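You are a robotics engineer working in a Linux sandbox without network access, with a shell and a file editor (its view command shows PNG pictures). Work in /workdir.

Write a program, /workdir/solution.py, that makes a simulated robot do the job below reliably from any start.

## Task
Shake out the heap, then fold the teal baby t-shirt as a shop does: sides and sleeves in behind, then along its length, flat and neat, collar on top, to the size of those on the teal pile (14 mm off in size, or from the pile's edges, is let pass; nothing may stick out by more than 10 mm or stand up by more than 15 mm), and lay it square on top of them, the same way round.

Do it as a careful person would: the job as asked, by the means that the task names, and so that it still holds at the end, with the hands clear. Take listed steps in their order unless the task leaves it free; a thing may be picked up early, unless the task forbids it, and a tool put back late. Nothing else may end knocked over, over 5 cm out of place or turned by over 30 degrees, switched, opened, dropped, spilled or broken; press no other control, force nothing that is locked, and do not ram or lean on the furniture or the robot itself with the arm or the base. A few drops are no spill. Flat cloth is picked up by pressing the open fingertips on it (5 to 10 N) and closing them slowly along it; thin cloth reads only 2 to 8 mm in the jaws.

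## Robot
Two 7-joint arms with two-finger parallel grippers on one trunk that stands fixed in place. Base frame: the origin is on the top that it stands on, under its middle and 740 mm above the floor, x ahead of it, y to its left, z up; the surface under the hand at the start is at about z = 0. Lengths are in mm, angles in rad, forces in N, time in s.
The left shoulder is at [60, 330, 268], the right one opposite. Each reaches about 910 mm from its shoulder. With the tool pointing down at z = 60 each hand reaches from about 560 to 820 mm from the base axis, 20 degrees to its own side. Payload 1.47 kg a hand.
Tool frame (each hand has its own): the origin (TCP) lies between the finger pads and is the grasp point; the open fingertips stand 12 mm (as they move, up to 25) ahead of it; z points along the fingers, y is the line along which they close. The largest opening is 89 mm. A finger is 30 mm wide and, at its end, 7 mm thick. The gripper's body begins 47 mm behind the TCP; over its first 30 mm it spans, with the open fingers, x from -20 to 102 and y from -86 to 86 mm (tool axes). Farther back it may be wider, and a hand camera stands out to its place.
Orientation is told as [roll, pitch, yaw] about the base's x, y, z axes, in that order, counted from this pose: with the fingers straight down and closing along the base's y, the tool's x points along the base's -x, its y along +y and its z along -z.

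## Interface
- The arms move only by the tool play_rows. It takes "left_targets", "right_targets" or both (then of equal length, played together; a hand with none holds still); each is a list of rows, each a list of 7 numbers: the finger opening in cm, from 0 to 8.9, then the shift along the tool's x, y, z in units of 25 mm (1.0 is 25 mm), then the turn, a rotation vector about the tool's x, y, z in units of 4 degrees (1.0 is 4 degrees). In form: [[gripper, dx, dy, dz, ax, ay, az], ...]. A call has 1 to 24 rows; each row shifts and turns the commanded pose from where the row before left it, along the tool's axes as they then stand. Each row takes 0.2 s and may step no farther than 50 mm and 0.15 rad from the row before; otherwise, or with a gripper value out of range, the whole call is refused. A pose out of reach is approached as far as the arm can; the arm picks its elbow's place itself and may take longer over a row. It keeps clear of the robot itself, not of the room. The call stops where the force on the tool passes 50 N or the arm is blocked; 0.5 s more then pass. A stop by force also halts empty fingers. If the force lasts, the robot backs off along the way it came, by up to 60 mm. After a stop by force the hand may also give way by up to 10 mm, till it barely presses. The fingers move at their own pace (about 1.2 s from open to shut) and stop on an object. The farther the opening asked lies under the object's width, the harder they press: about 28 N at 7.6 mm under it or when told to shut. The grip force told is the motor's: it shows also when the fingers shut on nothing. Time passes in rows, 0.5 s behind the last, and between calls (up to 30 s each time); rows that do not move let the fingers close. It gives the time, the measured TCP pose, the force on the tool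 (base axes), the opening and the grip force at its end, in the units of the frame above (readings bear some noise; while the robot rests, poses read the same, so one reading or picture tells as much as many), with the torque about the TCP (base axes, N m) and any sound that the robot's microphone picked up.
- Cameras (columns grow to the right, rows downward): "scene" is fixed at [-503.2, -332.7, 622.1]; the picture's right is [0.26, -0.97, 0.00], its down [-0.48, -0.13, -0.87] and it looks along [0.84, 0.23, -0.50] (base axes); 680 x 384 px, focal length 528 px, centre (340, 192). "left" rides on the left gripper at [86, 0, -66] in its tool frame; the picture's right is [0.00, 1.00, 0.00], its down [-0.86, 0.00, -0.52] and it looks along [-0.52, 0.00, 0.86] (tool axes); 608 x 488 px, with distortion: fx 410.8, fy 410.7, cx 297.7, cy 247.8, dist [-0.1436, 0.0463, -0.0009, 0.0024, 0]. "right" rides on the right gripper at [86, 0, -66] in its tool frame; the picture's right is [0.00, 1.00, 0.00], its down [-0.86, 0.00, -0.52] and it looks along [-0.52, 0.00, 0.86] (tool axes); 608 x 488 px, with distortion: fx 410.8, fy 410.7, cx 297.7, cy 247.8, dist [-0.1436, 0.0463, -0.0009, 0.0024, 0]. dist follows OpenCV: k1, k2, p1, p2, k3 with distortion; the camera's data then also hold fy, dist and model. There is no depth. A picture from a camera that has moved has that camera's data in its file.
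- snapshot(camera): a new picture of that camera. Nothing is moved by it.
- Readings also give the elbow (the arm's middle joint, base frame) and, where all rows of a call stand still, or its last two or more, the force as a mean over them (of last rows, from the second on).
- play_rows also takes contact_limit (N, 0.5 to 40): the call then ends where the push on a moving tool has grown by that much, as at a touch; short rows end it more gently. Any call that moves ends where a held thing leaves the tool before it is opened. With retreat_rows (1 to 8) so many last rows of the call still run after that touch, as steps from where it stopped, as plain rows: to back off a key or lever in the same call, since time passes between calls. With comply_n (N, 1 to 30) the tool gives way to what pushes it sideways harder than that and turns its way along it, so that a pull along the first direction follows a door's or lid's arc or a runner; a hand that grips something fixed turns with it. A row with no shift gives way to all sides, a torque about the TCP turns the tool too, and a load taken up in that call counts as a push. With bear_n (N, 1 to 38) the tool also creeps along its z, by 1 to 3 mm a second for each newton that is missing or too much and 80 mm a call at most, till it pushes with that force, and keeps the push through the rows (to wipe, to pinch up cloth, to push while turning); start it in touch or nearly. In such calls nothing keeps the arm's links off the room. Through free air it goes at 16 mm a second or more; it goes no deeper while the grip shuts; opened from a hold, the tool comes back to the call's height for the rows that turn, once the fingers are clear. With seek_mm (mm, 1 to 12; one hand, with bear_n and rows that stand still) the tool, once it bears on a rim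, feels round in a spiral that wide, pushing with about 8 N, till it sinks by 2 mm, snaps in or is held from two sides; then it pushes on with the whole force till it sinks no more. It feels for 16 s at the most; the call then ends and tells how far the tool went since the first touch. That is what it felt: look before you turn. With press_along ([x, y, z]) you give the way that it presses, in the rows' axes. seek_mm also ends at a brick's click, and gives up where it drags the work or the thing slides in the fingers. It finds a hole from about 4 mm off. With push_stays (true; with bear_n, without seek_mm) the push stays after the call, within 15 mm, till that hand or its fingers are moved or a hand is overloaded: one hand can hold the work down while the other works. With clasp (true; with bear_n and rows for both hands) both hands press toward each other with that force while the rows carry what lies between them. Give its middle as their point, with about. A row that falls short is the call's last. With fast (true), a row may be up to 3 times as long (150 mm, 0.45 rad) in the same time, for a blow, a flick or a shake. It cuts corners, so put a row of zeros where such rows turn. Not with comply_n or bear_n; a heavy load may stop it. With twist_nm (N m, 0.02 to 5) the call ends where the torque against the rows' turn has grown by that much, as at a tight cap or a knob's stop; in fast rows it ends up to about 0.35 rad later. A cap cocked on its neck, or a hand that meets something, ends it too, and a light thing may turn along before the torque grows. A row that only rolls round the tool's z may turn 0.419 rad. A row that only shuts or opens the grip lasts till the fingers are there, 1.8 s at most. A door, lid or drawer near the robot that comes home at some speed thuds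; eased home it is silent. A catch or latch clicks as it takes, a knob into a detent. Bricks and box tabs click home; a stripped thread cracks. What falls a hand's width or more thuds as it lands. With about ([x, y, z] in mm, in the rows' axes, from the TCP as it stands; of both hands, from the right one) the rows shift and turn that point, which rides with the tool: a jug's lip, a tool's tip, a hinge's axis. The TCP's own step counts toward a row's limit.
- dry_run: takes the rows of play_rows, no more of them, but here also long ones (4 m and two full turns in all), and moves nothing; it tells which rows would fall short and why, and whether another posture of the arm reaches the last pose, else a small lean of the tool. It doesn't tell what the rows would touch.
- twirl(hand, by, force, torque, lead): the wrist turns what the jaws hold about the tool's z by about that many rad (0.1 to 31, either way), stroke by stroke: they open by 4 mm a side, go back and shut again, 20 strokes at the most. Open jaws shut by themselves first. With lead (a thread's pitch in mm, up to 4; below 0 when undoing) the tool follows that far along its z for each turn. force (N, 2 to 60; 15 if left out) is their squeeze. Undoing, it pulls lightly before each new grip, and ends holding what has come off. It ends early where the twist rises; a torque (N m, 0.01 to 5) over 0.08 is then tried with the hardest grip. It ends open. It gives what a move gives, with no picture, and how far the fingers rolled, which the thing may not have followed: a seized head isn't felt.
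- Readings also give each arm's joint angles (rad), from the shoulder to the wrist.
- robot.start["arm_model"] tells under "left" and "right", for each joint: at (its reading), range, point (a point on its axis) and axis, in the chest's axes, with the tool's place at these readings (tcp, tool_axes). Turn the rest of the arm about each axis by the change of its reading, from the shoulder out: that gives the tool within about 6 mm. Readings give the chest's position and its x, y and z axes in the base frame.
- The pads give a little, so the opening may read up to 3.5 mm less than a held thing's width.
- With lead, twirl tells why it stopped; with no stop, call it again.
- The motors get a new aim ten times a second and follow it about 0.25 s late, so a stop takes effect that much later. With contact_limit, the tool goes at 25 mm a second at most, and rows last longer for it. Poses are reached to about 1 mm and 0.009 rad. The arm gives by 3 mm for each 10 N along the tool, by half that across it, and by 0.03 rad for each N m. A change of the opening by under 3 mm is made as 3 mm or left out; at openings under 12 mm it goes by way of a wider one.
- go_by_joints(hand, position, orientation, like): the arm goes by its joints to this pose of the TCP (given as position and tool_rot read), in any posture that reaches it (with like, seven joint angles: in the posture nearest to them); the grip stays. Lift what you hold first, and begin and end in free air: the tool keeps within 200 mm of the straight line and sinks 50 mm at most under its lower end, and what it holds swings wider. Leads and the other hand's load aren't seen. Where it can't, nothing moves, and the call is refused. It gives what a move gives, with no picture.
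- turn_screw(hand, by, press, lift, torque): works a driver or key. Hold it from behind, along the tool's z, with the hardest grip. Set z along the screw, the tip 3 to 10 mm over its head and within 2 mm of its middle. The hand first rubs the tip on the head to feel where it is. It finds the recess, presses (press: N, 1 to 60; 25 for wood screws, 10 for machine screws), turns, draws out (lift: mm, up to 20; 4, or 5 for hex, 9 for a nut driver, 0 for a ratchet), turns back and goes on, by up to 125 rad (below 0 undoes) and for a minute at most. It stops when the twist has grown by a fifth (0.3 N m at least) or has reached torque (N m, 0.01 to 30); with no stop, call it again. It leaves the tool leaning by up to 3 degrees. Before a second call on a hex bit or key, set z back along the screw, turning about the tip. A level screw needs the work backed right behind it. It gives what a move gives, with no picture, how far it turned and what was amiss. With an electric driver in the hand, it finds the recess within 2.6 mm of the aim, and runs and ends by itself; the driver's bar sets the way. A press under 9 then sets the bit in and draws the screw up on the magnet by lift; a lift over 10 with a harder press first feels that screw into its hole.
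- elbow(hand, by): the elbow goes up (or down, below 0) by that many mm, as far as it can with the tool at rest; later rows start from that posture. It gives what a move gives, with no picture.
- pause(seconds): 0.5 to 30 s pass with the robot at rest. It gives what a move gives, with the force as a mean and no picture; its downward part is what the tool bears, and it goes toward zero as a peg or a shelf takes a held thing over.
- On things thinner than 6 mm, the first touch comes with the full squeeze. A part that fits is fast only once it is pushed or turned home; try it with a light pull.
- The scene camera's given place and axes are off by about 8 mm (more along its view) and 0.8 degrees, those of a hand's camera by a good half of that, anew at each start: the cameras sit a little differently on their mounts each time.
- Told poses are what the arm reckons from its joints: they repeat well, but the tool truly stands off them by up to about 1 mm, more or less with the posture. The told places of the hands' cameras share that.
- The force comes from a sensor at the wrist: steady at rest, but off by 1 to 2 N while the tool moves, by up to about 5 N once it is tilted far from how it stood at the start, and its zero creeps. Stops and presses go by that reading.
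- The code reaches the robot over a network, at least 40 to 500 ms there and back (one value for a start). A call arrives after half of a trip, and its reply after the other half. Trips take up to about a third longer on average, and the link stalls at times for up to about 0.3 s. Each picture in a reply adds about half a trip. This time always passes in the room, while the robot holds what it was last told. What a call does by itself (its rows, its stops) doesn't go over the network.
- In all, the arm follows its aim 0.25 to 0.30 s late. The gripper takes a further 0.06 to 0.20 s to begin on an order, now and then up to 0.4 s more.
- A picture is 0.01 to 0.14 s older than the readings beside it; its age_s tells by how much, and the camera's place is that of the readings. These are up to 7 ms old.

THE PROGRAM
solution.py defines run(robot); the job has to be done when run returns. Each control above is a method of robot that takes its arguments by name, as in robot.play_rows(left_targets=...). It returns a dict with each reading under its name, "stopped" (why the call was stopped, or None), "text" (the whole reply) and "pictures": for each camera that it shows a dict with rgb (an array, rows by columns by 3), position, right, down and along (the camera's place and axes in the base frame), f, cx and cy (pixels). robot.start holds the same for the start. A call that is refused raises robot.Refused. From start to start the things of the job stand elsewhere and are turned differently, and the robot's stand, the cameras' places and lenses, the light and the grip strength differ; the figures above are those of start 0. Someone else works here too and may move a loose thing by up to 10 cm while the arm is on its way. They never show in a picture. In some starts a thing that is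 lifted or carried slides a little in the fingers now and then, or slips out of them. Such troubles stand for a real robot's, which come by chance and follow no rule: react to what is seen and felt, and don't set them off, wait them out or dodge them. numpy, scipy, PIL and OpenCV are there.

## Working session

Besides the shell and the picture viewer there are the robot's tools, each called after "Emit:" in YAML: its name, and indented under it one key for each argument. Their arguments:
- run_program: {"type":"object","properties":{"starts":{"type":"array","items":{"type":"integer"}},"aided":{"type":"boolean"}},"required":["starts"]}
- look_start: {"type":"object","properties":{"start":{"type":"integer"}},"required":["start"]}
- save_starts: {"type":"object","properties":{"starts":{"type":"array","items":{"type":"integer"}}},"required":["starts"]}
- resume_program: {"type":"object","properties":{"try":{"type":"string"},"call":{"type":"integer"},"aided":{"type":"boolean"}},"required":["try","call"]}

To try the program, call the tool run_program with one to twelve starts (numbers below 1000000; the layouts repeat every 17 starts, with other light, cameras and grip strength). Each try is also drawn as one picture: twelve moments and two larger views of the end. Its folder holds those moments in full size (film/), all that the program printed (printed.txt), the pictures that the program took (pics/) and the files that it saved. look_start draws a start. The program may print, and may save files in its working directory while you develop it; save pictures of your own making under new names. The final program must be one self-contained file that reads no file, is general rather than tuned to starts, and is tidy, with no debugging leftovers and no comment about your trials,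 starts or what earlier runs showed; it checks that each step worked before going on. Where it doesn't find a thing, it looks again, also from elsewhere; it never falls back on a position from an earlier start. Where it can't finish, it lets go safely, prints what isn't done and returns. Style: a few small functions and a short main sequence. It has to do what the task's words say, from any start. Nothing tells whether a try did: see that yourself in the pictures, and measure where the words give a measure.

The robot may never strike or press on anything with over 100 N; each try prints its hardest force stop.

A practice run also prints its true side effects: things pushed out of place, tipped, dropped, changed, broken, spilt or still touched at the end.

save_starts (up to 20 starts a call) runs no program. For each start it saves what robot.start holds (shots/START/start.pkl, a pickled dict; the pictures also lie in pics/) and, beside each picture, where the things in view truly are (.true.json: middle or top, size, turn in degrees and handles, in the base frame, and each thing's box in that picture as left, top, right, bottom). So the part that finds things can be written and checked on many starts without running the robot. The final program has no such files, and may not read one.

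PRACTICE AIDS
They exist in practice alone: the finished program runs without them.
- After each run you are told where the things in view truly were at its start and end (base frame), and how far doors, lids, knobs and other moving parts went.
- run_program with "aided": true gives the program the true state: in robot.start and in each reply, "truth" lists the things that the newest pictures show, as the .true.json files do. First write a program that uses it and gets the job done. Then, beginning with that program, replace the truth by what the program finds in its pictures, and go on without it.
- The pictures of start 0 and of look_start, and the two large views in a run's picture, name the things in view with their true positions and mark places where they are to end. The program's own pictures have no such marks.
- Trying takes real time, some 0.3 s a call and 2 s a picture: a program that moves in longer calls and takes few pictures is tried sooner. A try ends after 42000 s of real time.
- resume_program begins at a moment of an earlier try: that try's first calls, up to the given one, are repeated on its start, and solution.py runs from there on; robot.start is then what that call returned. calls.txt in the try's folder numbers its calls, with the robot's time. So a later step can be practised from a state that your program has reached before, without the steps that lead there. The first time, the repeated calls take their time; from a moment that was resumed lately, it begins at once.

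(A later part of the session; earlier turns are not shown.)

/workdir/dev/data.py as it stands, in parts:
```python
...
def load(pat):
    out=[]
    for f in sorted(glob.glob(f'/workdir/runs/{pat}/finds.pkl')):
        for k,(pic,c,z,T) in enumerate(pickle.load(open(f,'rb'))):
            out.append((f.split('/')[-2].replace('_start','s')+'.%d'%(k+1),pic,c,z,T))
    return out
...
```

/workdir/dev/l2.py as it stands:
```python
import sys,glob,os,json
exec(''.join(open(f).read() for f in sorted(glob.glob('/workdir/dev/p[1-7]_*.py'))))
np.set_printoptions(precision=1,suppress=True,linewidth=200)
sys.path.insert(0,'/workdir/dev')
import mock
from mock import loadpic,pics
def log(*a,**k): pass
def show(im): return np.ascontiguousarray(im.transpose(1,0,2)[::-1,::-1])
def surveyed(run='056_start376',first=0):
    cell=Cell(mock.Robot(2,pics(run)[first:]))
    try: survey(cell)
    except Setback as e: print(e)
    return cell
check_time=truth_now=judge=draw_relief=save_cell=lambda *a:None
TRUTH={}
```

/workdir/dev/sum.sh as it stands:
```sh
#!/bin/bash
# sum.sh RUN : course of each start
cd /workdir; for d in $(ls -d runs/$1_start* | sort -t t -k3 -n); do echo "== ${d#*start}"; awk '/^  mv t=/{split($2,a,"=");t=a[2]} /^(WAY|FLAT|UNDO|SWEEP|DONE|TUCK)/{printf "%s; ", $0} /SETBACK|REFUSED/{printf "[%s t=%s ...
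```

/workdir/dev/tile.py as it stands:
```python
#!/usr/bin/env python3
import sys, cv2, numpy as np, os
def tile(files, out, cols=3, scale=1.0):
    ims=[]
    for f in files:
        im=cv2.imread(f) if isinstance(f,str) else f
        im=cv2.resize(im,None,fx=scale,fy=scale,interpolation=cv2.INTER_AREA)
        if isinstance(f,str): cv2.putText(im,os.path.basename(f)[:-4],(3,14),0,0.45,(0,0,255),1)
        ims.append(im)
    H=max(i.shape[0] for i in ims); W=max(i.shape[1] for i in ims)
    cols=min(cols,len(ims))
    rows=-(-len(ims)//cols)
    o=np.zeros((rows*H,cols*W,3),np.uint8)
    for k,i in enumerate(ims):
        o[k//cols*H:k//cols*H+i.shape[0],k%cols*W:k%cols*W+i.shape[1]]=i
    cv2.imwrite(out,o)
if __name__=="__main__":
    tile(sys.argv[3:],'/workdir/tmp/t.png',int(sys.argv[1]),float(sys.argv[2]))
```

```bash
cd /workdir; dev/sum.sh 057; for s in 393 410 427 444; do echo "=== $s"; grep -E "^(basket|survey|pile )" runs/057_start$s/log.txt; grep -B9 -m1 "ROUND SETBACK" runs/057_start$s/log.txt | cut -c1-330; done
```

```text
== 393
WAY one tip; WAY two tips; WAY collar; WAY hem; FLAT; 
   strip [345. 166.] hem at [43. -1.] [ staged [-1.  8.] bee 135.0 collar 0.8 [  SETBACK stopped in row 9 (right hand): the force on the tool passed its limit at 75 N (the readings are from t=422.1]
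[ROUND SETBACK Setback('stopped in row 9 (right hand): the force on the tool passed its limit at 75 N (the read t=424.7]
UNDO; WAY one tip; WAY two tips; WAY across; WAY collar; WAY one tip; WAY two tips; WAY across; 
== 410
WAY one tip; WAY two tips; WAY across; WAY collar; WAY hem; FLAT; 
   strip [348. 162.] hem at [47. -2.] [ staged [1. 2.] bee 143.0 collar 0.8 40.0 37.0 38.0 [  REFUSED right [  25. -224.  257.] [-0.38 -0.05  0.21] it found no way there; nothing moved t=559.3]
[  SETBACK the right hand fell short by 54 mm | time_s: 573.7 left_position: [260.1, 460.4, 340.3] left_tool_ro t=572.0]
[ROUND SETBACK Setback('the right hand fell short by 54 mm')  t=573.7]
UNDO; WAY one tip; [  REFUSED right [ 260. -460.  353.] [0.   0.   3.14] it found no way there; nothing moved t=714.1]
WAY two tips; 
== 427
WAY one tip; WAY two tips; WAY collar; WAY hem; FLAT; 
   strip [347. 163.] hem at [49. -6.] [ staged [-5.  3.] bee 143.0 collar 0.8 32.0 32.0 [  REFUSED right [  13. -225.  257.] [-0.38 -0.02  0.36] it found no way there; nothing moved t=529.4]
[  SETBACK the right hand fell short by 47 mm | time_s: 544.0 left_position: [260.2, 460.0, 340.7] left_tool_ro t=542.7]
[ROUND SETBACK Setback('the right hand fell short by 47 mm')  t=544.0]
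UNDO; [ROUND SETBACK Setback('there is no room to lift the shirt')  t=602.3]
UNDO; [ROUND SETBACK Setback('there is no room to lift the shirt')  t=662.1]
UNDO; [ROUND SETBACK Setback('there is no room to lift the shirt')  t=721.5]
UNDO; [ROUND SETBACK Setback('there is no room to lift the shirt')  t=780.5]

== 444
WAY one tip; WAY two tips; WAY collar; FLAT; [ROUND SETBACK Setback('stopped (left hand): the force on the tool passed its limit at 136 N (the readings are  t=276.5]
UNDO; WAY one tip; WAY two tips; WAY across; WAY collar; WAY hem; FLAT; 
=== 393
basket [414. -96.] 1 0.63
basket [414. -99.] 0 0.61
basket [ 251. -480.] -1 0.61
survey [ 73.87445068 150.64520264] [  43.6672821  -181.17047119] [306.  20.] 10.0
pile [  51. -174.] 11 [177. 164.] 39.5
survey [ 272.02963257 -129.0345459 ] [  43.81112671 -181.55401611] [302.  40.] 10.0
pile [  52. -174.] 11 [177. 163.] 39.5
staged [-1.  8.] bee 135.0
collar 0.8
  assign least 9 {'right': [195.0, -132.0, 8.0, 272.0]}
  mv t=414.2 real=1436 l cmd[260, 460, 328, 180, 0, 0, 89] got[260, 460, 341] yaw180 w88.8 F[0, 0, 0] r cmd[218, -131, 245, 180, -20, 0, 89] got[214, -131, 256] yaw-180 w88.8 F[0, -1, 0] 
  mv swing right [195, -132, 245, 272, -14, 5, 44] dt2.9 J[1.1, -0.9, 0.1, 2.7, -0.2, 1.4, -0.4] 
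  mv t=418.2 real=1439 l cmd[260, 460, 328, 180, 0, 0, 89] got[260, 460, 341] yaw180 w88.8 F[-1, 0, 0] r cmd[195, -132, 113, 272, -14, 5, 44] got[189, -130, 135] yaw-89 w43.6 F[1, 0, -1] 
  mv t=422.1 real=1453 r cmd[217, -131, 2, 272, -14, 5, 0] got[212, -128, 28] yaw-88 w4.4 F[1, -1, 8] 
  SETBACK stopped in row 9 (right hand): the force on the tool passed its limit at 75 N (the readings are from after the stop); the commanded pose is now the measured one | time_s: 424.7 left_position: [259.6, 459.8, 340.6] left_tool_rot: [-0.003, -0.002, 3.142] left_ft_force: [-0.2, -0.1, -0.1] left_wrist_torque: [0.02, -0.05, 
  mv t=424.7 real=1478 r cmd[217, -131, 1, 272, -14, 5, 0] got[207, -128, 28] yaw-88 w4.0 F[0, -1, 3] stopped in row 9 (right hand): the force on the tool passed its limit at 75 N (the readings are from after the stop); the commanded pose is now the measured one
ROUND SETBACK Setback('stopped in row 9 (right hand): the force on the tool passed its limit at 75 N (the readings are from after the stop); the commanded pose is now the measured one') 
=== 410
basket [413. -99.] 1 0.64
basket [ 413. -102.] 0 0.61
basket [ 249. -480.] -1 0.66
survey [ 73.32418823 148.01263428] [  44.84094238 -183.97290039] [304.  20.] 10.0
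pile [  51. -176.] 11 [179. 165.] 36.5
survey [  31.52528381 -183.10949707] [  49.91840459 -176.06074035] [310.  20.] 10.0
pile [  51. -176.] 11 [179. 165.] 36.5
   truth [[121, -90, 50], [131, -182, 49], [55, -157, 53], [25, -128, 54]] [105, -139, 46] 0.3 top 78.0 corners [[-54, -119, 53], [-10, -257, 52], [148, -223, 43], [110, -61, 30]]
RELIEF [10. 24. 33. 38.] [-35. -46.] true 38.0
  assign least 14 {'right': [26.0, -228.0, 82.0, 371.0]}
  REFUSED right [  25. -224.  257.] [-0.38 -0.05  0.21] it found no way there; nothing moved
  SLOW 0.5] right_wrist_torque: [0.06, 0.04, -0.03] right_gripper_width: 88.8 right_finger_force: 0.0 right_joint angles: [1.876, -0.974, 0.031, 2.662, -0.003, 1.834, -1.031] right_elbow: [122.0, -533.9, 476.1] right hand out of reach, approached as far as the arm can: row 9 (row 9: the arm would meet the robot's body; short by 
  mv t=572.0 real=1929 r cmd[26, -228, 245, 371, -7, 21, 89] got[25, -220, 256] yaw-11 w88.8 F[0, -1, 0] 
  mv swing right [26, -228, 245, 371, -7, 21, 20] dt12.7 J[1.9, -1.0, 0.0, 2.7, -0.0, 1.8, -1.0] 
  SETBACK the right hand fell short by 54 mm | time_s: 573.7 left_position: [260.1, 460.4, 340.3] left_tool_rot: [0.0, 0.0, 3.14] left_ft_force: [-0.9, 0.0, -0.2] left_wrist_torque: [0.0, -0.13, 0.0] left_gripper_width: 88.8 left_finger_force: 0.2 left_joint angles: [-0.548, -0.822, -0.017, 2.382, -0.012, 1.581, -0.562] left_elb
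  mv t=573.7 real=1930 l cmd[260, 460, 328, 180, 0, 0, 89] got[260, 460, 340] yaw180 w88.8 F[-1, 0, 0] r cmd[26, -228, 132, 371, -7, 21, 20] got[33, -215, 208] yaw-11 w19.7 F[0, -1, 0] 
ROUND SETBACK Setback('the right hand fell short by 54 mm') 
=== 427
basket [415. -98.] 1 0.64
basket [ 415. -101.] -1 0.64
basket [ 250. -480.] -1 0.64
survey [ 74.88613892 148.7131958 ] [  44.98649597 -182.41894531] [304.  20.] 10.0
pile [  52. -175.] 11 [177. 164.] 38.0
survey [  25.6913147  -180.05737305] [  50.43661231 -175.17911625] [312.  20.] 10.0
survey [  26.35494995 -182.12786865] [  50.43661231 -175.17911625] [308.  40.] 10.0
survey [  25.48355103 -180.6953125 ] [  50.43661231 -175.17911625] [312.  20.] 10.0
survey [  26.15872192 -181.46203613] [  50.43661231 -175.17911625] [312.  20.] 10.0
   truth [[113, -107, 53], [132, -180, 53], [50, -149, 52], [12, -114, 49]] [98, -137, 50] 0.31 top 72.0 corners [[-63, -122, 48], [-18, -258, 57], [148, -217, 53], [103, -64, 36]]
RELIEF [14. 22. 30. 34.] [-54. -44.] true 32.0
  assign least 17 {'right': [15.0, -229.0, 83.0, 380.0]}
  REFUSED right [  13. -225.  257.] [-0.38 -0.02  0.36] it found no way there; nothing moved
  SLOW .3] right_wrist_torque: [0.22, 0.0, 0.02] right_gripper_width: 88.9 right_finger_force: 0.1 right_joint angles: [1.927, -0.962, 0.058, 2.655, 0.005, 1.827, -1.154] right_elbow: [131.0, -527.9, 479.0] right hand out of reach, approached as far as the arm can: row 9 (row 9: the arm would meet the robot's body; short by 1.0 
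  mv t=542.7 real=1841 r cmd[15, -229, 245, 380, -9, 20, 89] got[14, -221, 256] yaw-0 w88.9 F[0, -2, 0] 
  mv swing right [15, -229, 245, 380, -9, 20, 20] dt13.3 J[1.9, -1.0, 0.1, 2.7, 0.0, 1.8, -1.2] 
  SETBACK the right hand fell short by 47 mm | time_s: 544.0 left_position: [260.2, 460.0, 340.7] left_tool_rot: [0.0, -0.004, 3.14] left_ft_force: [0.5, 0.3, 0.2] left_wrist_torque: [-0.03, 0.11, -0.01] left_gripper_width: 88.4 left_finger_force: 0.1 left_joint angles: [-0.546, -0.819, -0.017, 2.379, -0.014, 1.585, -0.559] left
  mv t=544.0 real=1842 l cmd[260, 460, 328, 180, 0, 0, 89] got[260, 460, 341] yaw180 w88.4 F[0, 0, 0] r cmd[15, -229, 133, 380, -9, 20, 20] got[23, -214, 201] yaw-0 w47.3 F[0, -2, 0] 
ROUND SETBACK Setback('the right hand fell short by 47 mm') 
=== 444
basket [413. -98.] 1 0.67
basket [ 413. -101.] 0 0.65
basket [ 245. -482.] -1 0.64
survey [ 75.  146.5] [  46.91508484 -183.37609863] [308.  20.] 10.0
pile [  51. -176.] 11 [177. 163.] 38.0
survey [306.04830933  15.53265381] [  46.91107178 -182.6942749 ] [300.  40.] 10.0
pile [  51. -176.] 11 [177. 162.] 38.0
  mv t=276.5 real=900 l cmd[251, 17, 457, 180, -20, 0, 89] got[247, 18, 469] yaw180 w88.4 F[1, -1, -1] r cmd[260, -460, 328, 180, 0, 0, 89] got[260, -460, 340] yaw180 w88.8 F[0, -1, 0] 
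   truth [[166, -139, 2], [124, 121, 9], [373, 224, 8], [432, -165, 8]] [465, 46, 2] 0.95 top 20.0 corners [[124, 121, 9], [166, -139, 2], [427, -173, 7], [367, 231, 7]]
find 6 [307.  17.] 93090 whole  hem None misfit 4.8
sleeves [208. 203.] 5 6 hem [137.  -8.] 9 
FLAT
  assign least 12 {'left': [417.0, -162.0, 0.0, 189.0], 'right': [200.0, -122.0, 0.0, 189.0]}
  mv swing left [260, 460, 328, 180, 0, 0, 89] dt6.2 J[-0.5, -0.8, -0.0, 2.4, -0.0, 1.6, -0.6] 
  mv swing right [200, -122, 245, 189, 0, 0, 28] dt2.9 J[0.9, -0.8, 0.0, 2.6, 0.0, 1.3, 0.8] 
  mv swing left [417, -162, 245, 189, 0, 0, 28] dt2.4 J[0.3, -0.1, -0.0, 1.8, -0.0, 1.5, 0.4] stopped (left hand): the force on the tool passed its limit at 136 N (the readings are from after the stop); the commanded pose is now the measured one
ROUND SETBACK Setback('stopped (left hand): the force on the tool passed its limit at 136 N (the readings are from after the stop); the commanded pose is now the measured one') 
```

View /workdir/runs/057_start427/film.png

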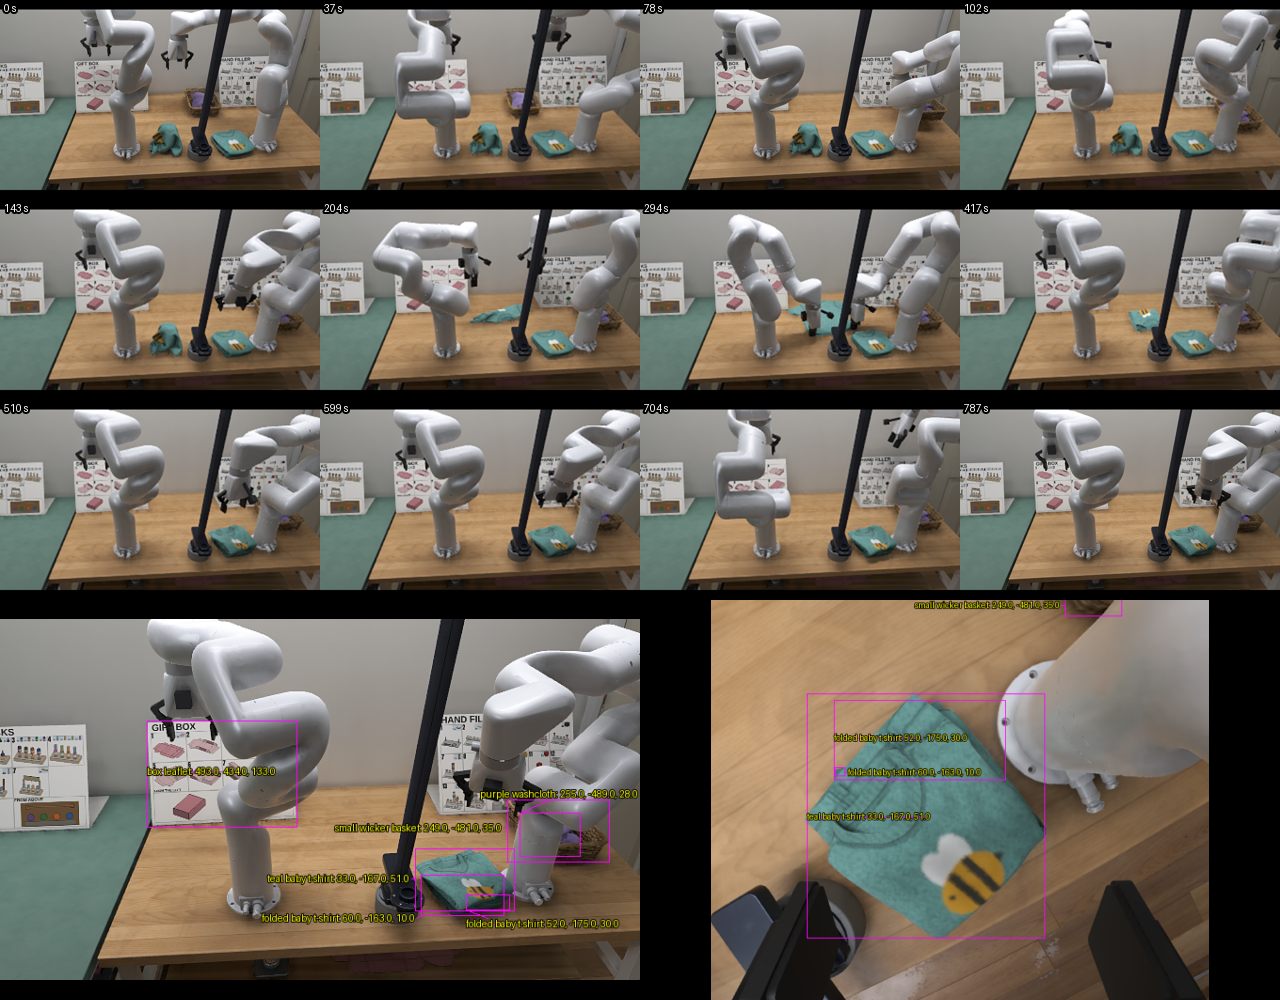

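```bash
cd /workdir; grep -A3 -m1 "ROUND SETBACK" runs/057_start444/log.txt | cut -c1-250; for s in 410 427; do echo "== $s"; awk '/^hem at/{p=1} /ROUND SETBACK/{exit} p' runs/057_start$s/log.txt | grep -v "l cmd\[260, 460\|swing\|truth" | cut -c1-200; done; ls runs/057_start427 | tr '\n' ' '
```

```text
ROUND SETBACK Setback('stopped (left hand): the force on the tool passed its limit at 136 N (the readings are from after the stop); the commanded pose is now the measured one') 
  mv t=289.8 real=910 l cmd[491, 213, 343, 186, 0, -1, 89] got[490, 214, 355] yaw-174 w88.4 F[0, 0, 0] 
  mv t=291.6 real=911 r cmd[200, -122, 245, 189, 0, 0, 89] got[201, -122, 257] yaw-171 w88.8 F[0, -1, 0] 
  mv swing left [226, 100, 417, 180, -20, 0, 89] dt2.3 J[1.0, -0.8, 0.1, 2.2, -0.2, 1.6, 1.1] 
== 410
hem at [47. -2.] [161.  -5.]
  mv t=415.0 real=1454 l cmd[191, 68, 20, 284, 0, 0, 0] got[190, 67, 46] yaw-76 w4.1 F[0, -1, 2] r cmd[221, -57, 20, 104, 0, 0, 0] got[221, -57, 45] yaw104 w3.1 F[1, 0, 0] 
  mv t=417.5 real=1475 l cmd[165, 61, 130, 284, 0, 0, 24] got[165, 62, 156] yaw-76 w24.0 F[0, 0, 0] r cmd[195, -63, 130, 104, 0, 0, 24] got[196, -64, 155] yaw104 w24.5 F[0, 0, 0] 
  mv t=420.2 real=1480 l cmd[165, 61, 415, 284, 0, 0, 24] got[165, 62, 440] yaw-76 w24.0 F[-1, 0, 0] r cmd[195, -63, 245, 104, 0, 0, 24] got[196, -63, 270] yaw104 w24.5 F[0, 0, 0] 
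find 12 [  50. -176.] 26852 whole up hem None misfit 58.5
  mv t=439.6 real=1494 l cmd[192, 15, 227, 180, -20, 0, 89] got[187, 15, 238] yaw180 w88.8 F[-1, 0, 0] r cmd[260, -460, 328, 180, 0, 0, 89] got[260, -460, 340] yaw-180 w88.8 F[0, 0, 0] 
find 13 [239.  14.] 26369 whole up hem None misfit 52.6
packet [236.  14.] -163 [170. 161.]
  assign least 70 {'right': [236.0, 14.0, 42.0, 107.0]}
  mv t=442.6 real=1497 l cmd[192, 15, 245, 180, -20, 0, 89] got[187, 14, 257] yaw-180 w88.8 F[-1, 0, 0] r cmd[260, -460, 328, 180, 0, 0, 89] got[260, -460, 340] yaw-180 w88.8 F[0, 0, 0] 
  mv t=452.9 real=1504 r cmd[236, 14, 42, 107, 0, 0, 89] got[236, 14, 54] yaw107 w88.8 F[0, 0, 0] 
  mv t=456.0 real=1527 r cmd[236, 14, -2, 107, 0, 0, 89] got[237, 16, 18] yaw106 w89.5 F[0, 0, 3] stopped in row 11 (right hand): the force on the tool changed by as much as was asked; the commanded p
  mv t=463.4 real=1611 r cmd[273, -130, 5, 291, -1, 0, 89] got[273, -131, 18] yaw-69 w89.5 F[0, 1, 3] 
  mv t=464.6 real=1620 r cmd[273, -130, 95, 291, -1, 0, 89] got[274, -131, 107] yaw-69 w88.8 F[0, 0, -1] 
find 14 [ 270. -141.] 27575 whole up hem None misfit 49.9
packet [ 273. -141.] 10 [180. 166.]
staged [1. 2.] bee 143.0
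collar 0.8
  assign least 7 {'right': [197.0, -155.0, 8.0, 280.0]}
  mv t=483.9 real=1650 r cmd[218, -151, 3, 280, -16, 7, 0] got[213, -145, 30] yaw-81 w5.5 F[-3, -2, 12] 
T drag0 [[352, -91, 11], [343, -175, 9], [275, -131, 15], [257, -98, 15]] [340, -114, 6] 0.29 top 37.0
T   piles [([52, -175, 30], 11), ([60, -163, 10], 9)]
  mv t=487.3 real=1693 r cmd[108, -164, 124, 281, -12, -2, 0] got[104, -165, 147] yaw-78 w4.1 F[0, 0, -1] 
T drag1 [[164, -77, 11], [184, -162, 10], [142, -135, 59], [119, -108, 74]] [156, -120, 6] 0.18 top 145.0
T   piles [([52, -175, 30], 11), ([60, -163, 10], 9)]
  mv t=489.3 real=1718 r cmd[35, -179, 126, 281, -20, -4, 0] got[28, -180, 150] yaw-79 w4.1 F[1, 0, -1] 
PILE SHIFT [-0.  2.] 1 0.78
  mv t=491.7 real=1751 r cmd[-21, -190, 50, 281, -34, -7, 0] got[-34, -192, 71] yaw-79 w4.1 F[1, 0, 0] 
T drag2 [[120, -90, 50], [130, -180, 49], [53, -157, 53], [25, -128, 53]] [104, -140, 46] 0.3 top 86.0
T   piles [([52, -175, 30], 11), ([60, -163, 10], 9)]
  mv t=494.5 real=1783 r cmd[-80, -202, 150, 281, -34, -7, 26] got[-93, -204, 172] yaw-79 w25.9 F[0, 0, -1] 
RELIEF [12. 24. 34. 42.] [ 47. -44.] true 40.0
  assign least 32 {'right': [106.0, -210.0, 82.0, 371.0]}
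  mv t=516.0 real=1805 r cmd[106, -210, 82, 371, 8, 20, 20] got[110, -201, 105] yaw10 w19.9 F[0, -1, 0] 
  mv t=518.8 real=1837 r cmd[106, -210, 38, 371, 8, 20, 20] got[110, -200, 74] yaw10 w20.4 F[2, -1, 2] stopped in row 11 (right hand): the force on the tool changed by as much as was asked; the comman
  mv t=520.0 real=1849 r cmd[106, -209, 140, 371, 8, 20, 20] got[109, -201, 164] yaw10 w19.9 F[1, -1, 0] 
RELIEF [10. 22. 33. 38.] [ 43. -43.] true 37.0
  assign least 32 {'right': [102.0, -210.0, 82.0, 371.0]}
  mv t=543.8 real=1871 r cmd[102, -210, 82, 371, 7, 21, 20] got[105, -202, 105] yaw9 w19.9 F[0, -1, 0] 
  mv t=546.6 real=1897 r cmd[102, -210, 38, 371, 7, 21, 20] got[106, -198, 73] yaw9 w19.9 F[1, -1, 2] stopped in row 11 (right hand): the force on the tool changed by as much as was asked; the command
  mv t=547.9 real=1909 r cmd[102, -206, 140, 371, 7, 20, 20] got[105, -198, 163] yaw9 w19.9 F[0, -1, 0] 
RELIEF [10. 24. 33. 38.] [-35. -46.] true 38.0
  assign least 14 {'right': [26.0, -228.0, 82.0, 371.0]}
  REFUSED right [  25. -224.  257.] [-0.38 -0.05  0.21] it found no way there; nothing moved
  SLOW 0.5] right_wrist_torque: [0.06, 0.04, -0.03] right_gripper_width: 88.8 right_finger_force: 0.0 right_joint angles: [1.876, -0.974, 0.031, 2.662, -0.003, 1.834, -1.031] right_elbow: [122.0, -533
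  mv t=572.0 real=1929 r cmd[26, -228, 245, 371, -7, 21, 89] got[25, -220, 256] yaw-11 w88.8 F[0, -1, 0] 
  SETBACK the right hand fell short by 54 mm | time_s: 573.7 left_position: [260.1, 460.4, 340.3] left_tool_rot: [0.0, 0.0, 3.14] left_ft_force: [-0.9, 0.0, -0.2] left_wrist_torque: [0.0, -0.13, 0.0] 
== 427
hem at [49. -6.] [193.  -0.]
  mv t=395.9 real=1314 l cmd[230, 70, 20, 279, 0, 0, 0] got[230, 70, 45] yaw-81 w4.4 F[0, -1, 0] r cmd[249, -56, 20, 99, 0, 0, 0] got[249, -56, 45] yaw99 w3.6 F[0, 0, 1] 
  mv t=398.4 real=1336 l cmd[204, 66, 130, 279, 0, 0, 24] got[203, 66, 156] yaw-81 w23.7 F[0, 0, 0] r cmd[223, -60, 130, 99, 0, 0, 24] got[223, -60, 155] yaw99 w23.7 F[0, 0, 0] 
  mv t=400.5 real=1338 l cmd[204, 66, 415, 279, 0, 0, 24] got[204, 66, 440] yaw-81 w23.7 F[0, 0, 0] r cmd[223, -60, 245, 99, 0, 0, 24] got[224, -60, 271] yaw99 w23.7 F[0, 0, 0] 
find 10 [  50. -175.] 26608 whole up hem None misfit 50.4
  mv t=421.1 real=1353 l cmd[225, 13, 227, 180, -20, 0, 89] got[221, 14, 239] yaw180 w88.4 F[0, 0, 0] r cmd[260, -460, 328, 180, 0, 0, 89] got[260, -460, 341] yaw-180 w88.4 F[0, 0, 0] 
find 11 [269.  15.] 27215 whole up hem None misfit 54.1
packet [269.  16.] -170 [173. 165.]
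  assign least 73 {'right': [269.0, 16.0, 42.0, 280.0]}
  mv t=424.6 real=1356 l cmd[225, 13, 245, 180, -20, 0, 89] got[220, 14, 257] yaw180 w88.4 F[0, -1, 0] r cmd[260, -460, 328, 180, 0, 0, 89] got[260, -460, 341] yaw-180 w88.4 F[0, 0, 0] 
  mv t=434.2 real=1363 r cmd[269, 16, 42, 280, 0, 0, 89] got[269, 15, 54] yaw-80 w88.4 F[0, -1, 0] 
  mv t=437.5 real=1386 r cmd[269, 16, -2, 280, 0, 0, 89] got[270, 17, 18] yaw-80 w89.2 F[0, -1, 4] stopped in row 11 (right hand): the force on the tool changed by as much as was asked; the commanded 
  mv t=445.2 real=1473 r cmd[273, -130, 6, 91, -1, 0, 89] got[272, -131, 18] yaw91 w89.2 F[0, 0, 3] 
  mv t=446.7 real=1485 r cmd[273, -130, 96, 91, -1, 0, 89] got[274, -131, 107] yaw91 w88.4 F[0, 0, 0] 
find 12 [ 275. -126.] 27917 whole up hem None misfit 52.4
packet [ 275. -127.] 7 [173. 167.]
staged [-5.  3.] bee 143.0
collar 0.8
  assign least 11 {'right': [201.0, -136.0, 8.0, 277.0]}
  mv t=463.4 real=1513 r cmd[223, -133, 2, 277, -15, 4, 0] got[217, -130, 29] yaw-84 w4.4 F[-2, -2, 9] 
  mv t=466.1 real=1545 r cmd[223, -133, 1, 277, -15, 4, 0] got[217, -130, 29] yaw-84 w3.9 F[-3, -1, 13] 
  mv t=468.9 real=1577 r cmd[223, -133, 0, 277, -15, 4, 0] got[217, -130, 28] yaw-84 w3.9 F[-3, -1, 13] 
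T drag0 [[358, -77, 10], [359, -153, 12], [289, -102, 12], [261, -62, 10]] [347, -100, 7] 0.29 top 33.0
T   piles [([52, -175, 30], 11), ([60, -163, 10], 9)]
  mv t=472.9 real=1623 r cmd[112, -163, 125, 281, -12, -2, 0] got[107, -165, 150] yaw-79 w3.6 F[0, -1, 0] 
T drag1 [[175, -96, 11], [192, -174, 12], [146, -130, 54], [106, -102, 65]] [168, -128, 6] 0.18 top 145.0
T   piles [([52, -175, 30], 11), ([60, -163, 10], 9)]
  mv t=475.3 real=1649 r cmd[38, -178, 128, 281, -20, -4, 0] got[29, -180, 152] yaw-79 w3.6 F[1, -1, 0] 
PILE SHIFT [-8.  7.] 9 0.65
  mv t=478.1 real=1688 r cmd[-23, -195, 52, 290, -34, -7, 0] got[-37, -198, 73] yaw-71 w3.6 F[1, -1, 1] 
T drag2 [[115, -111, 53], [134, -183, 53], [50, -152, 53], [14, -118, 50]] [102, -141, 51] 0.31 top 78.0
T   piles [([52, -175, 30], 11), ([60, -163, 10], 9)]
  mv t=481.5 real=1727 r cmd[-82, -206, 152, 290, -34, -7, 26] got[-96, -210, 174] yaw-71 w25.5 F[1, -1, 0] 
  assign least 0 {'right': [-77.0, -194.0, 95.0, 281.0]}
  mv t=491.0 real=1748 r cmd[-70, -193, 125, 281, -6, 8, 0] got[-73, -190, 150] yaw-79 w0.0 F[0, -1, 0] 
RELIEF [12. 22. 33. 34.] [-36.  59.] true 32.0
  assign least 29 {'right': [-4.0, -126.0, 83.0, 380.0]}
  mv t=513.1 real=1767 r cmd[-4, -126, 83, 380, 0, 0, 20] got[-4, -126, 108] yaw20 w19.5 F[0, -1, 0] 
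  mv t=516.2 real=1801 r cmd[-4, -126, 39, 380, 0, 0, 20] got[-5, -124, 76] yaw20 w19.5 F[-1, 0, 4] stopped in row 11 (right hand): the force on the tool changed by as much as was asked; the commanded
  mv t=517.6 real=1819 r cmd[-5, -124, 141, 380, 0, 0, 20] got[-4, -126, 164] yaw20 w19.5 F[0, -1, 0] 
RELIEF [14. 22. 30. 34.] [-54. -44.] true 32.0
  assign least 17 {'right': [15.0, -229.0, 83.0, 380.0]}
  REFUSED right [  13. -225.  257.] [-0.38 -0.02  0.36] it found no way there; nothing moved
  SLOW .3] right_wrist_torque: [0.22, 0.0, 0.02] right_gripper_width: 88.9 right_finger_force: 0.1 right_joint angles: [1.927, -0.962, 0.058, 2.655, 0.005, 1.827, -1.154] right_elbow: [131.0, -527.9, 
  mv t=542.7 real=1841 r cmd[15, -229, 245, 380, -9, 20, 89] got[14, -221, 256] yaw-0 w88.9 F[0, -2, 0] 
  SETBACK the right hand fell short by 47 mm | time_s: 544.0 left_position: [260.2, 460.0, 340.7] left_tool_rot: [0.0, -0.004, 3.14] left_ft_force: [0.5, 0.3, 0.2] left_wrist_torque: [-0.03, 0.11, -0.
calls.txt cell.pkl film film.png finds.pkl log.txt o01_t138.png o02_t150.png o03_t162.png o04_t195.png o05_t233.png o06_t269.png o07_t307.png o08_t339.png o09_t375.png o10_t409.png o11_t421.png o12_t452.png o13_h.png o14_h.png pics printed.txt s_basket78.png solution.py 
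```

```bash
cd /workdir; python3 - <<'EOF'
import glob,json,os
for s in (410,427):
    F=sorted(glob.glob(f'/workdir/runs/057_start{s}/pics/*right.json'),key=lambda f:int(os.path.basename(f).split('_')[0]))
    print(s,[(os.path.basename(f)[:3],round(json.load(open(f))['position'][2])) for f in F][12:30])
EOF
ls runs/057_start410 | grep "^o" | tr '\n' ' '; grep "assign least" runs/057_start427/log.txt | cut -c1-130 | head -12; echo; for d in runs/053_start* runs/042_start*; do grep -B4 "^T drag0" $d/log.txt | grep -o "w[0-9]\.[0-9] F.*" | tr '\n' ' '; echo; done
```

```text
410 [('083', 335), ('087', 330), ('229', 330), ('250', 330), ('260', 212), ('268', 352), ('271', 352), ('282', 351), ('285', 352), ('296', 351), ('299', 351), ('312', 520), ('316', 419), ('320', 480), ('325', 520), ('329', 351), ('332', 351), ('347', 330)]
427 [('085', 335), ('089', 330), ('205', 331), ('227', 330), ('239', 214), ('250', 353), ('253', 353), ('264', 353), ('267', 353), ('280', 520), ('285', 420), ('289', 480), ('293', 520), ('298', 353), ('301', 353), ('307', 520), ('311', 420), ('316', 480)]
o01_t125.png o02_t136.png o03_t146.png o04_t178.png o05_t212.png o06_t249.png o07_t283.png o08_t320.png o09_t350.png o10_t383.png o11_t396.png o12_t428.png o13_t440.png o14_t472.png o15_h.png o16_h.png o17_h.png o18_t672.png o19_t682.png o20_t725.png o21_t760.png   assign least 31 {'left': [154.0, 100.0, 0.0, 125.0]}
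  assign least 26 {'right': [388.0, -148.0, 0.0, 288.0], 'left': [270.0, 206.0, 0.0, 108.0]}
  assign least 10 {'left': [301.0, 111.0, 6.0, 273.0], 'right': [318.0, -42.0, 6.0, 93.0]}
  assign least 8 {'left': [162.0, 146.0, 1.0, 91.0], 'right': [167.0, -84.0, 0.0, 91.0]}
  assign least 16 {'left': [404.0, -126.0, 0.0, 188.0], 'right': [191.0, -118.0, 0.0, 188.0]}
  assign least -6 {'left': [370.0, 217.0, 0.0, 9.0], 'right': [154.0, 118.0, 0.0, 189.0]}
  assign least 2 {'left': [447.0, 111.0, 0.0, 279.0], 'right': [469.0, -15.0, 0.0, 99.0]}
  assign least 73 {'right': [269.0, 16.0, 42.0, 280.0]}
  assign least 11 {'right': [201.0, -136.0, 8.0, 277.0]}
  assign least 0 {'right': [-77.0, -194.0, 95.0, 281.0]}
  assign least 29 {'right': [-4.0, -126.0, 83.0, 380.0]}
  assign least 17 {'right': [15.0, -229.0, 83.0, 380.0]}

w5.1 F[0, -3, 10]  w5.5 F[-1, -3, 14]  
w6.4 F[0, -4, 14]  
w7.7 F[0, -4, 16]  
w6.7 F[0, -3, 12]  
w6.3 F[1, -4, 13]  
w6.8 F[-1, 0, 10]  
w6.0 F[-1, -3, 13]  

w8.7 F[0, -1, 10]  w7.8 F[0, -4, 14]  
w6.4 F[0, -4, 13]  
w6.8 F[-1, -4, 14]  
w7.5 F[-2, -2, 14]  
w6.7 F[0, -2, 8]  
w7.2 F[-1, -4, 16]  
w6.3 F[-1, -4, 13]  
w7.8 F[-1, -4, 17]  
w6.4 F[0, -4, 13]  
w6.8 F[0, -4, 13]  

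w7.5 F[0, -3, 15]  

w6.0 F[0, -3, 10]  
w6.4 F[1, -3, 10]  
w7.2 F[0, -3, 10]  
```

```bash
cd /workdir; A=runs/057_start410; B=runs/057_start427; python3 dev/tile.py 4 0.68 $A/pics/250_right.png $A/pics/260_right.png $A/pics/268_right.png $A/o15_h.png $A/pics/299_right.png $A/o17_h.png $B/pics/227_right.png $B/pics/239_right.png $B/pics/250_right.png $B/o13_h.png $B/o14_h.png $B/s_basket78.png
```

```text
(no output)
```

View /workdir/tmp/t.png

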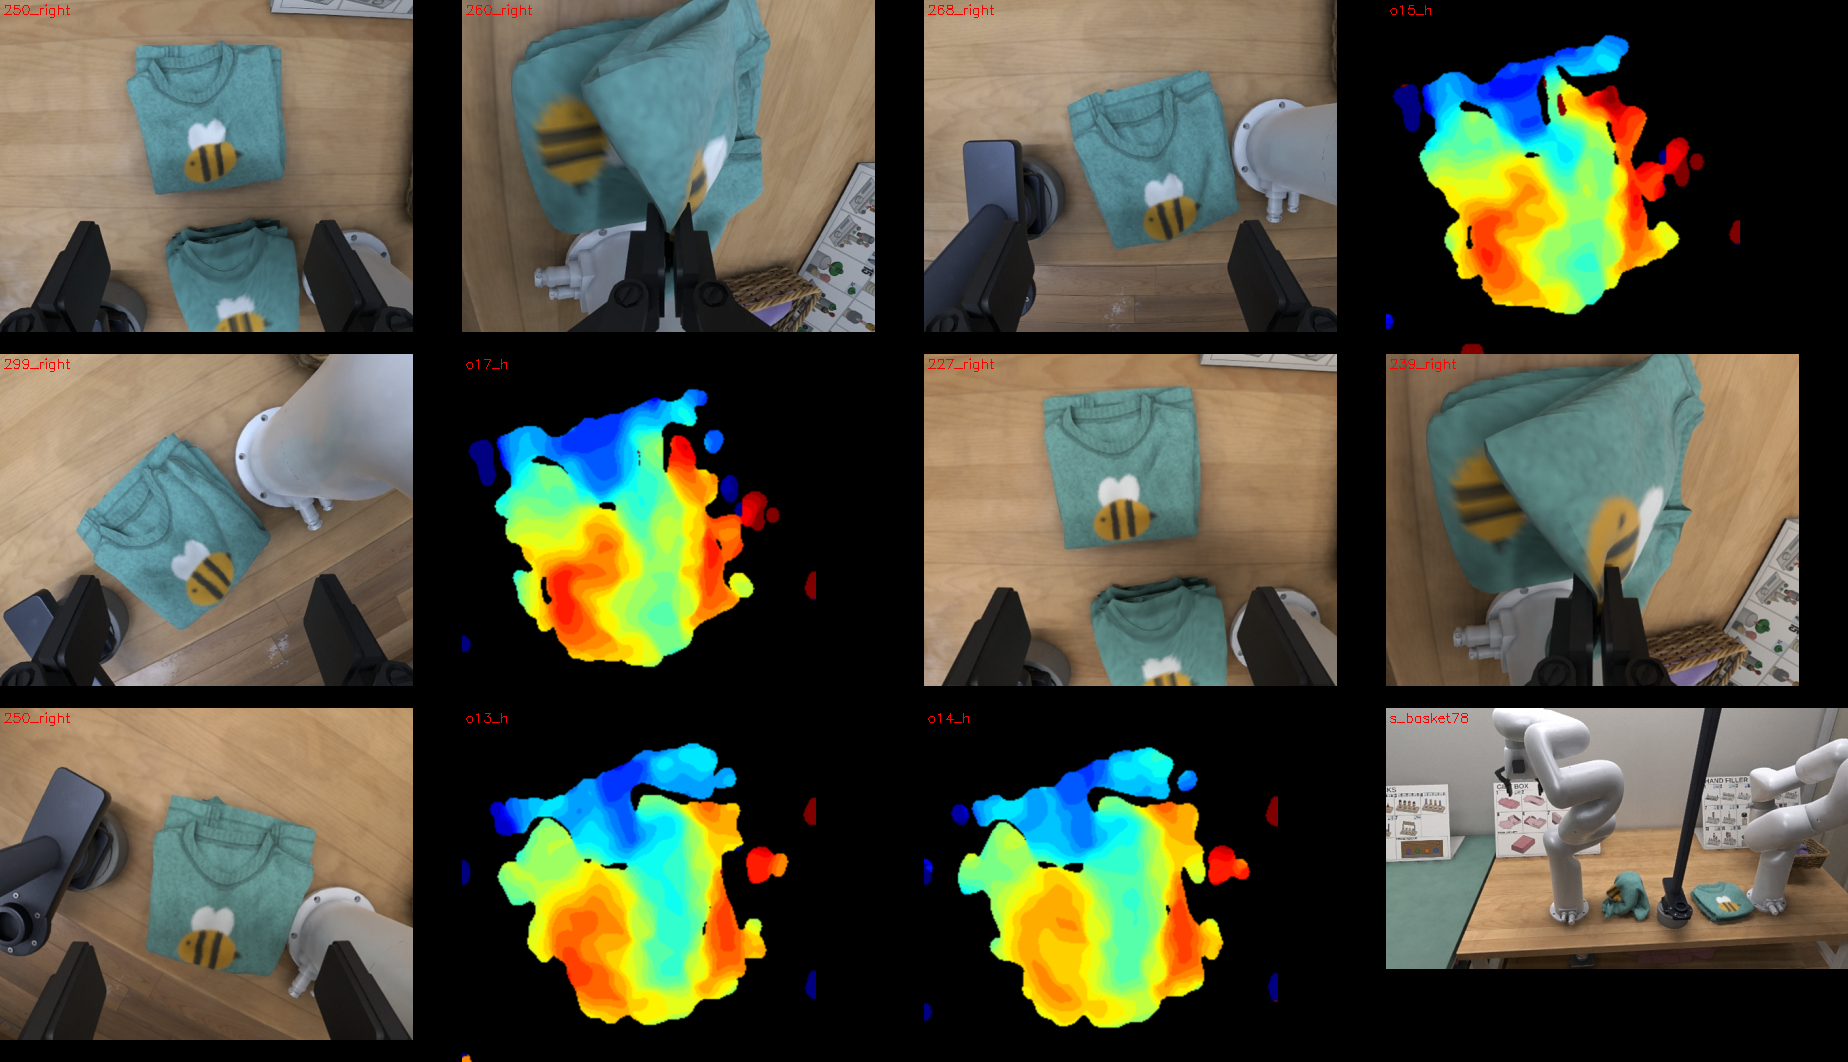

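```bash
cd /workdir; grep -h "PILE SHIFT" runs/0[45]*/log.txt | cut -c12- | tr '\n' ';'; echo; python3 - <<'EOF'
exec(open('/workdir/dev/l2.py').read())
for d in sorted(glob.glob('/workdir/runs/05[467]_start*'))[::1]:
    c=surveyed(d.split('/')[-1])
    print(d[-3:],np.flatnonzero(c.table.any(0)).max()+c.map_origin[0],np.flatnonzero((c.room>30).any(0)).max()+30+c.map_origin[0],end=' | ',flush=True)
EOF
```

```text
[ -6. -29.] -4 0.76;[ -2. -27.] -4 0.77;[ 2. -1.] 0 0.57;[ 5. -9.] -11 0.49;[ 2. -1.] -1 0.78;[-25.  25.] -15 0.38;[ 2. -1.] -1 0.51;[ 1. -1.] 0 0.67;[3. 4.] -19 0.36;[ -1. -16.] -2 0.68;[ 7. 40.] -13 0.37;[ 2. -0.] -1 0.38;[ 1. -1.] -1 0.51;[ 1. -1.] -1 0.73;[-0.  2.] 1 0.78;[-8.  7.] 9 0.65;
374 639.0 609.0 | 375 639.0 609.0 | 377 639.0 610.0 | 378 639.0 609.0 | 380 639.0 608.0 | 382 639.0 609.0 | 383 639.0 608.0 | 385 639.0 609.0 | 386 639.0 609.0 | 388 639.0 609.0 | 389 639.0 605.0 | 390 639.0 609.0 | 376 599.0 570.0 | 379 639.0 608.0 | 381 639.0 610.0 | 384 639.0 609.0 | 387 639.0 610.0 | 396 639.0 609.0 | 398 639.0 608.0 | 401 639.0 609.0 | 404 639.0 609.0 | 393 597.0 573.0 | 410 596.0 572.0 | 427 598.0 575.0 | 444 597.0 569.0 | 
```

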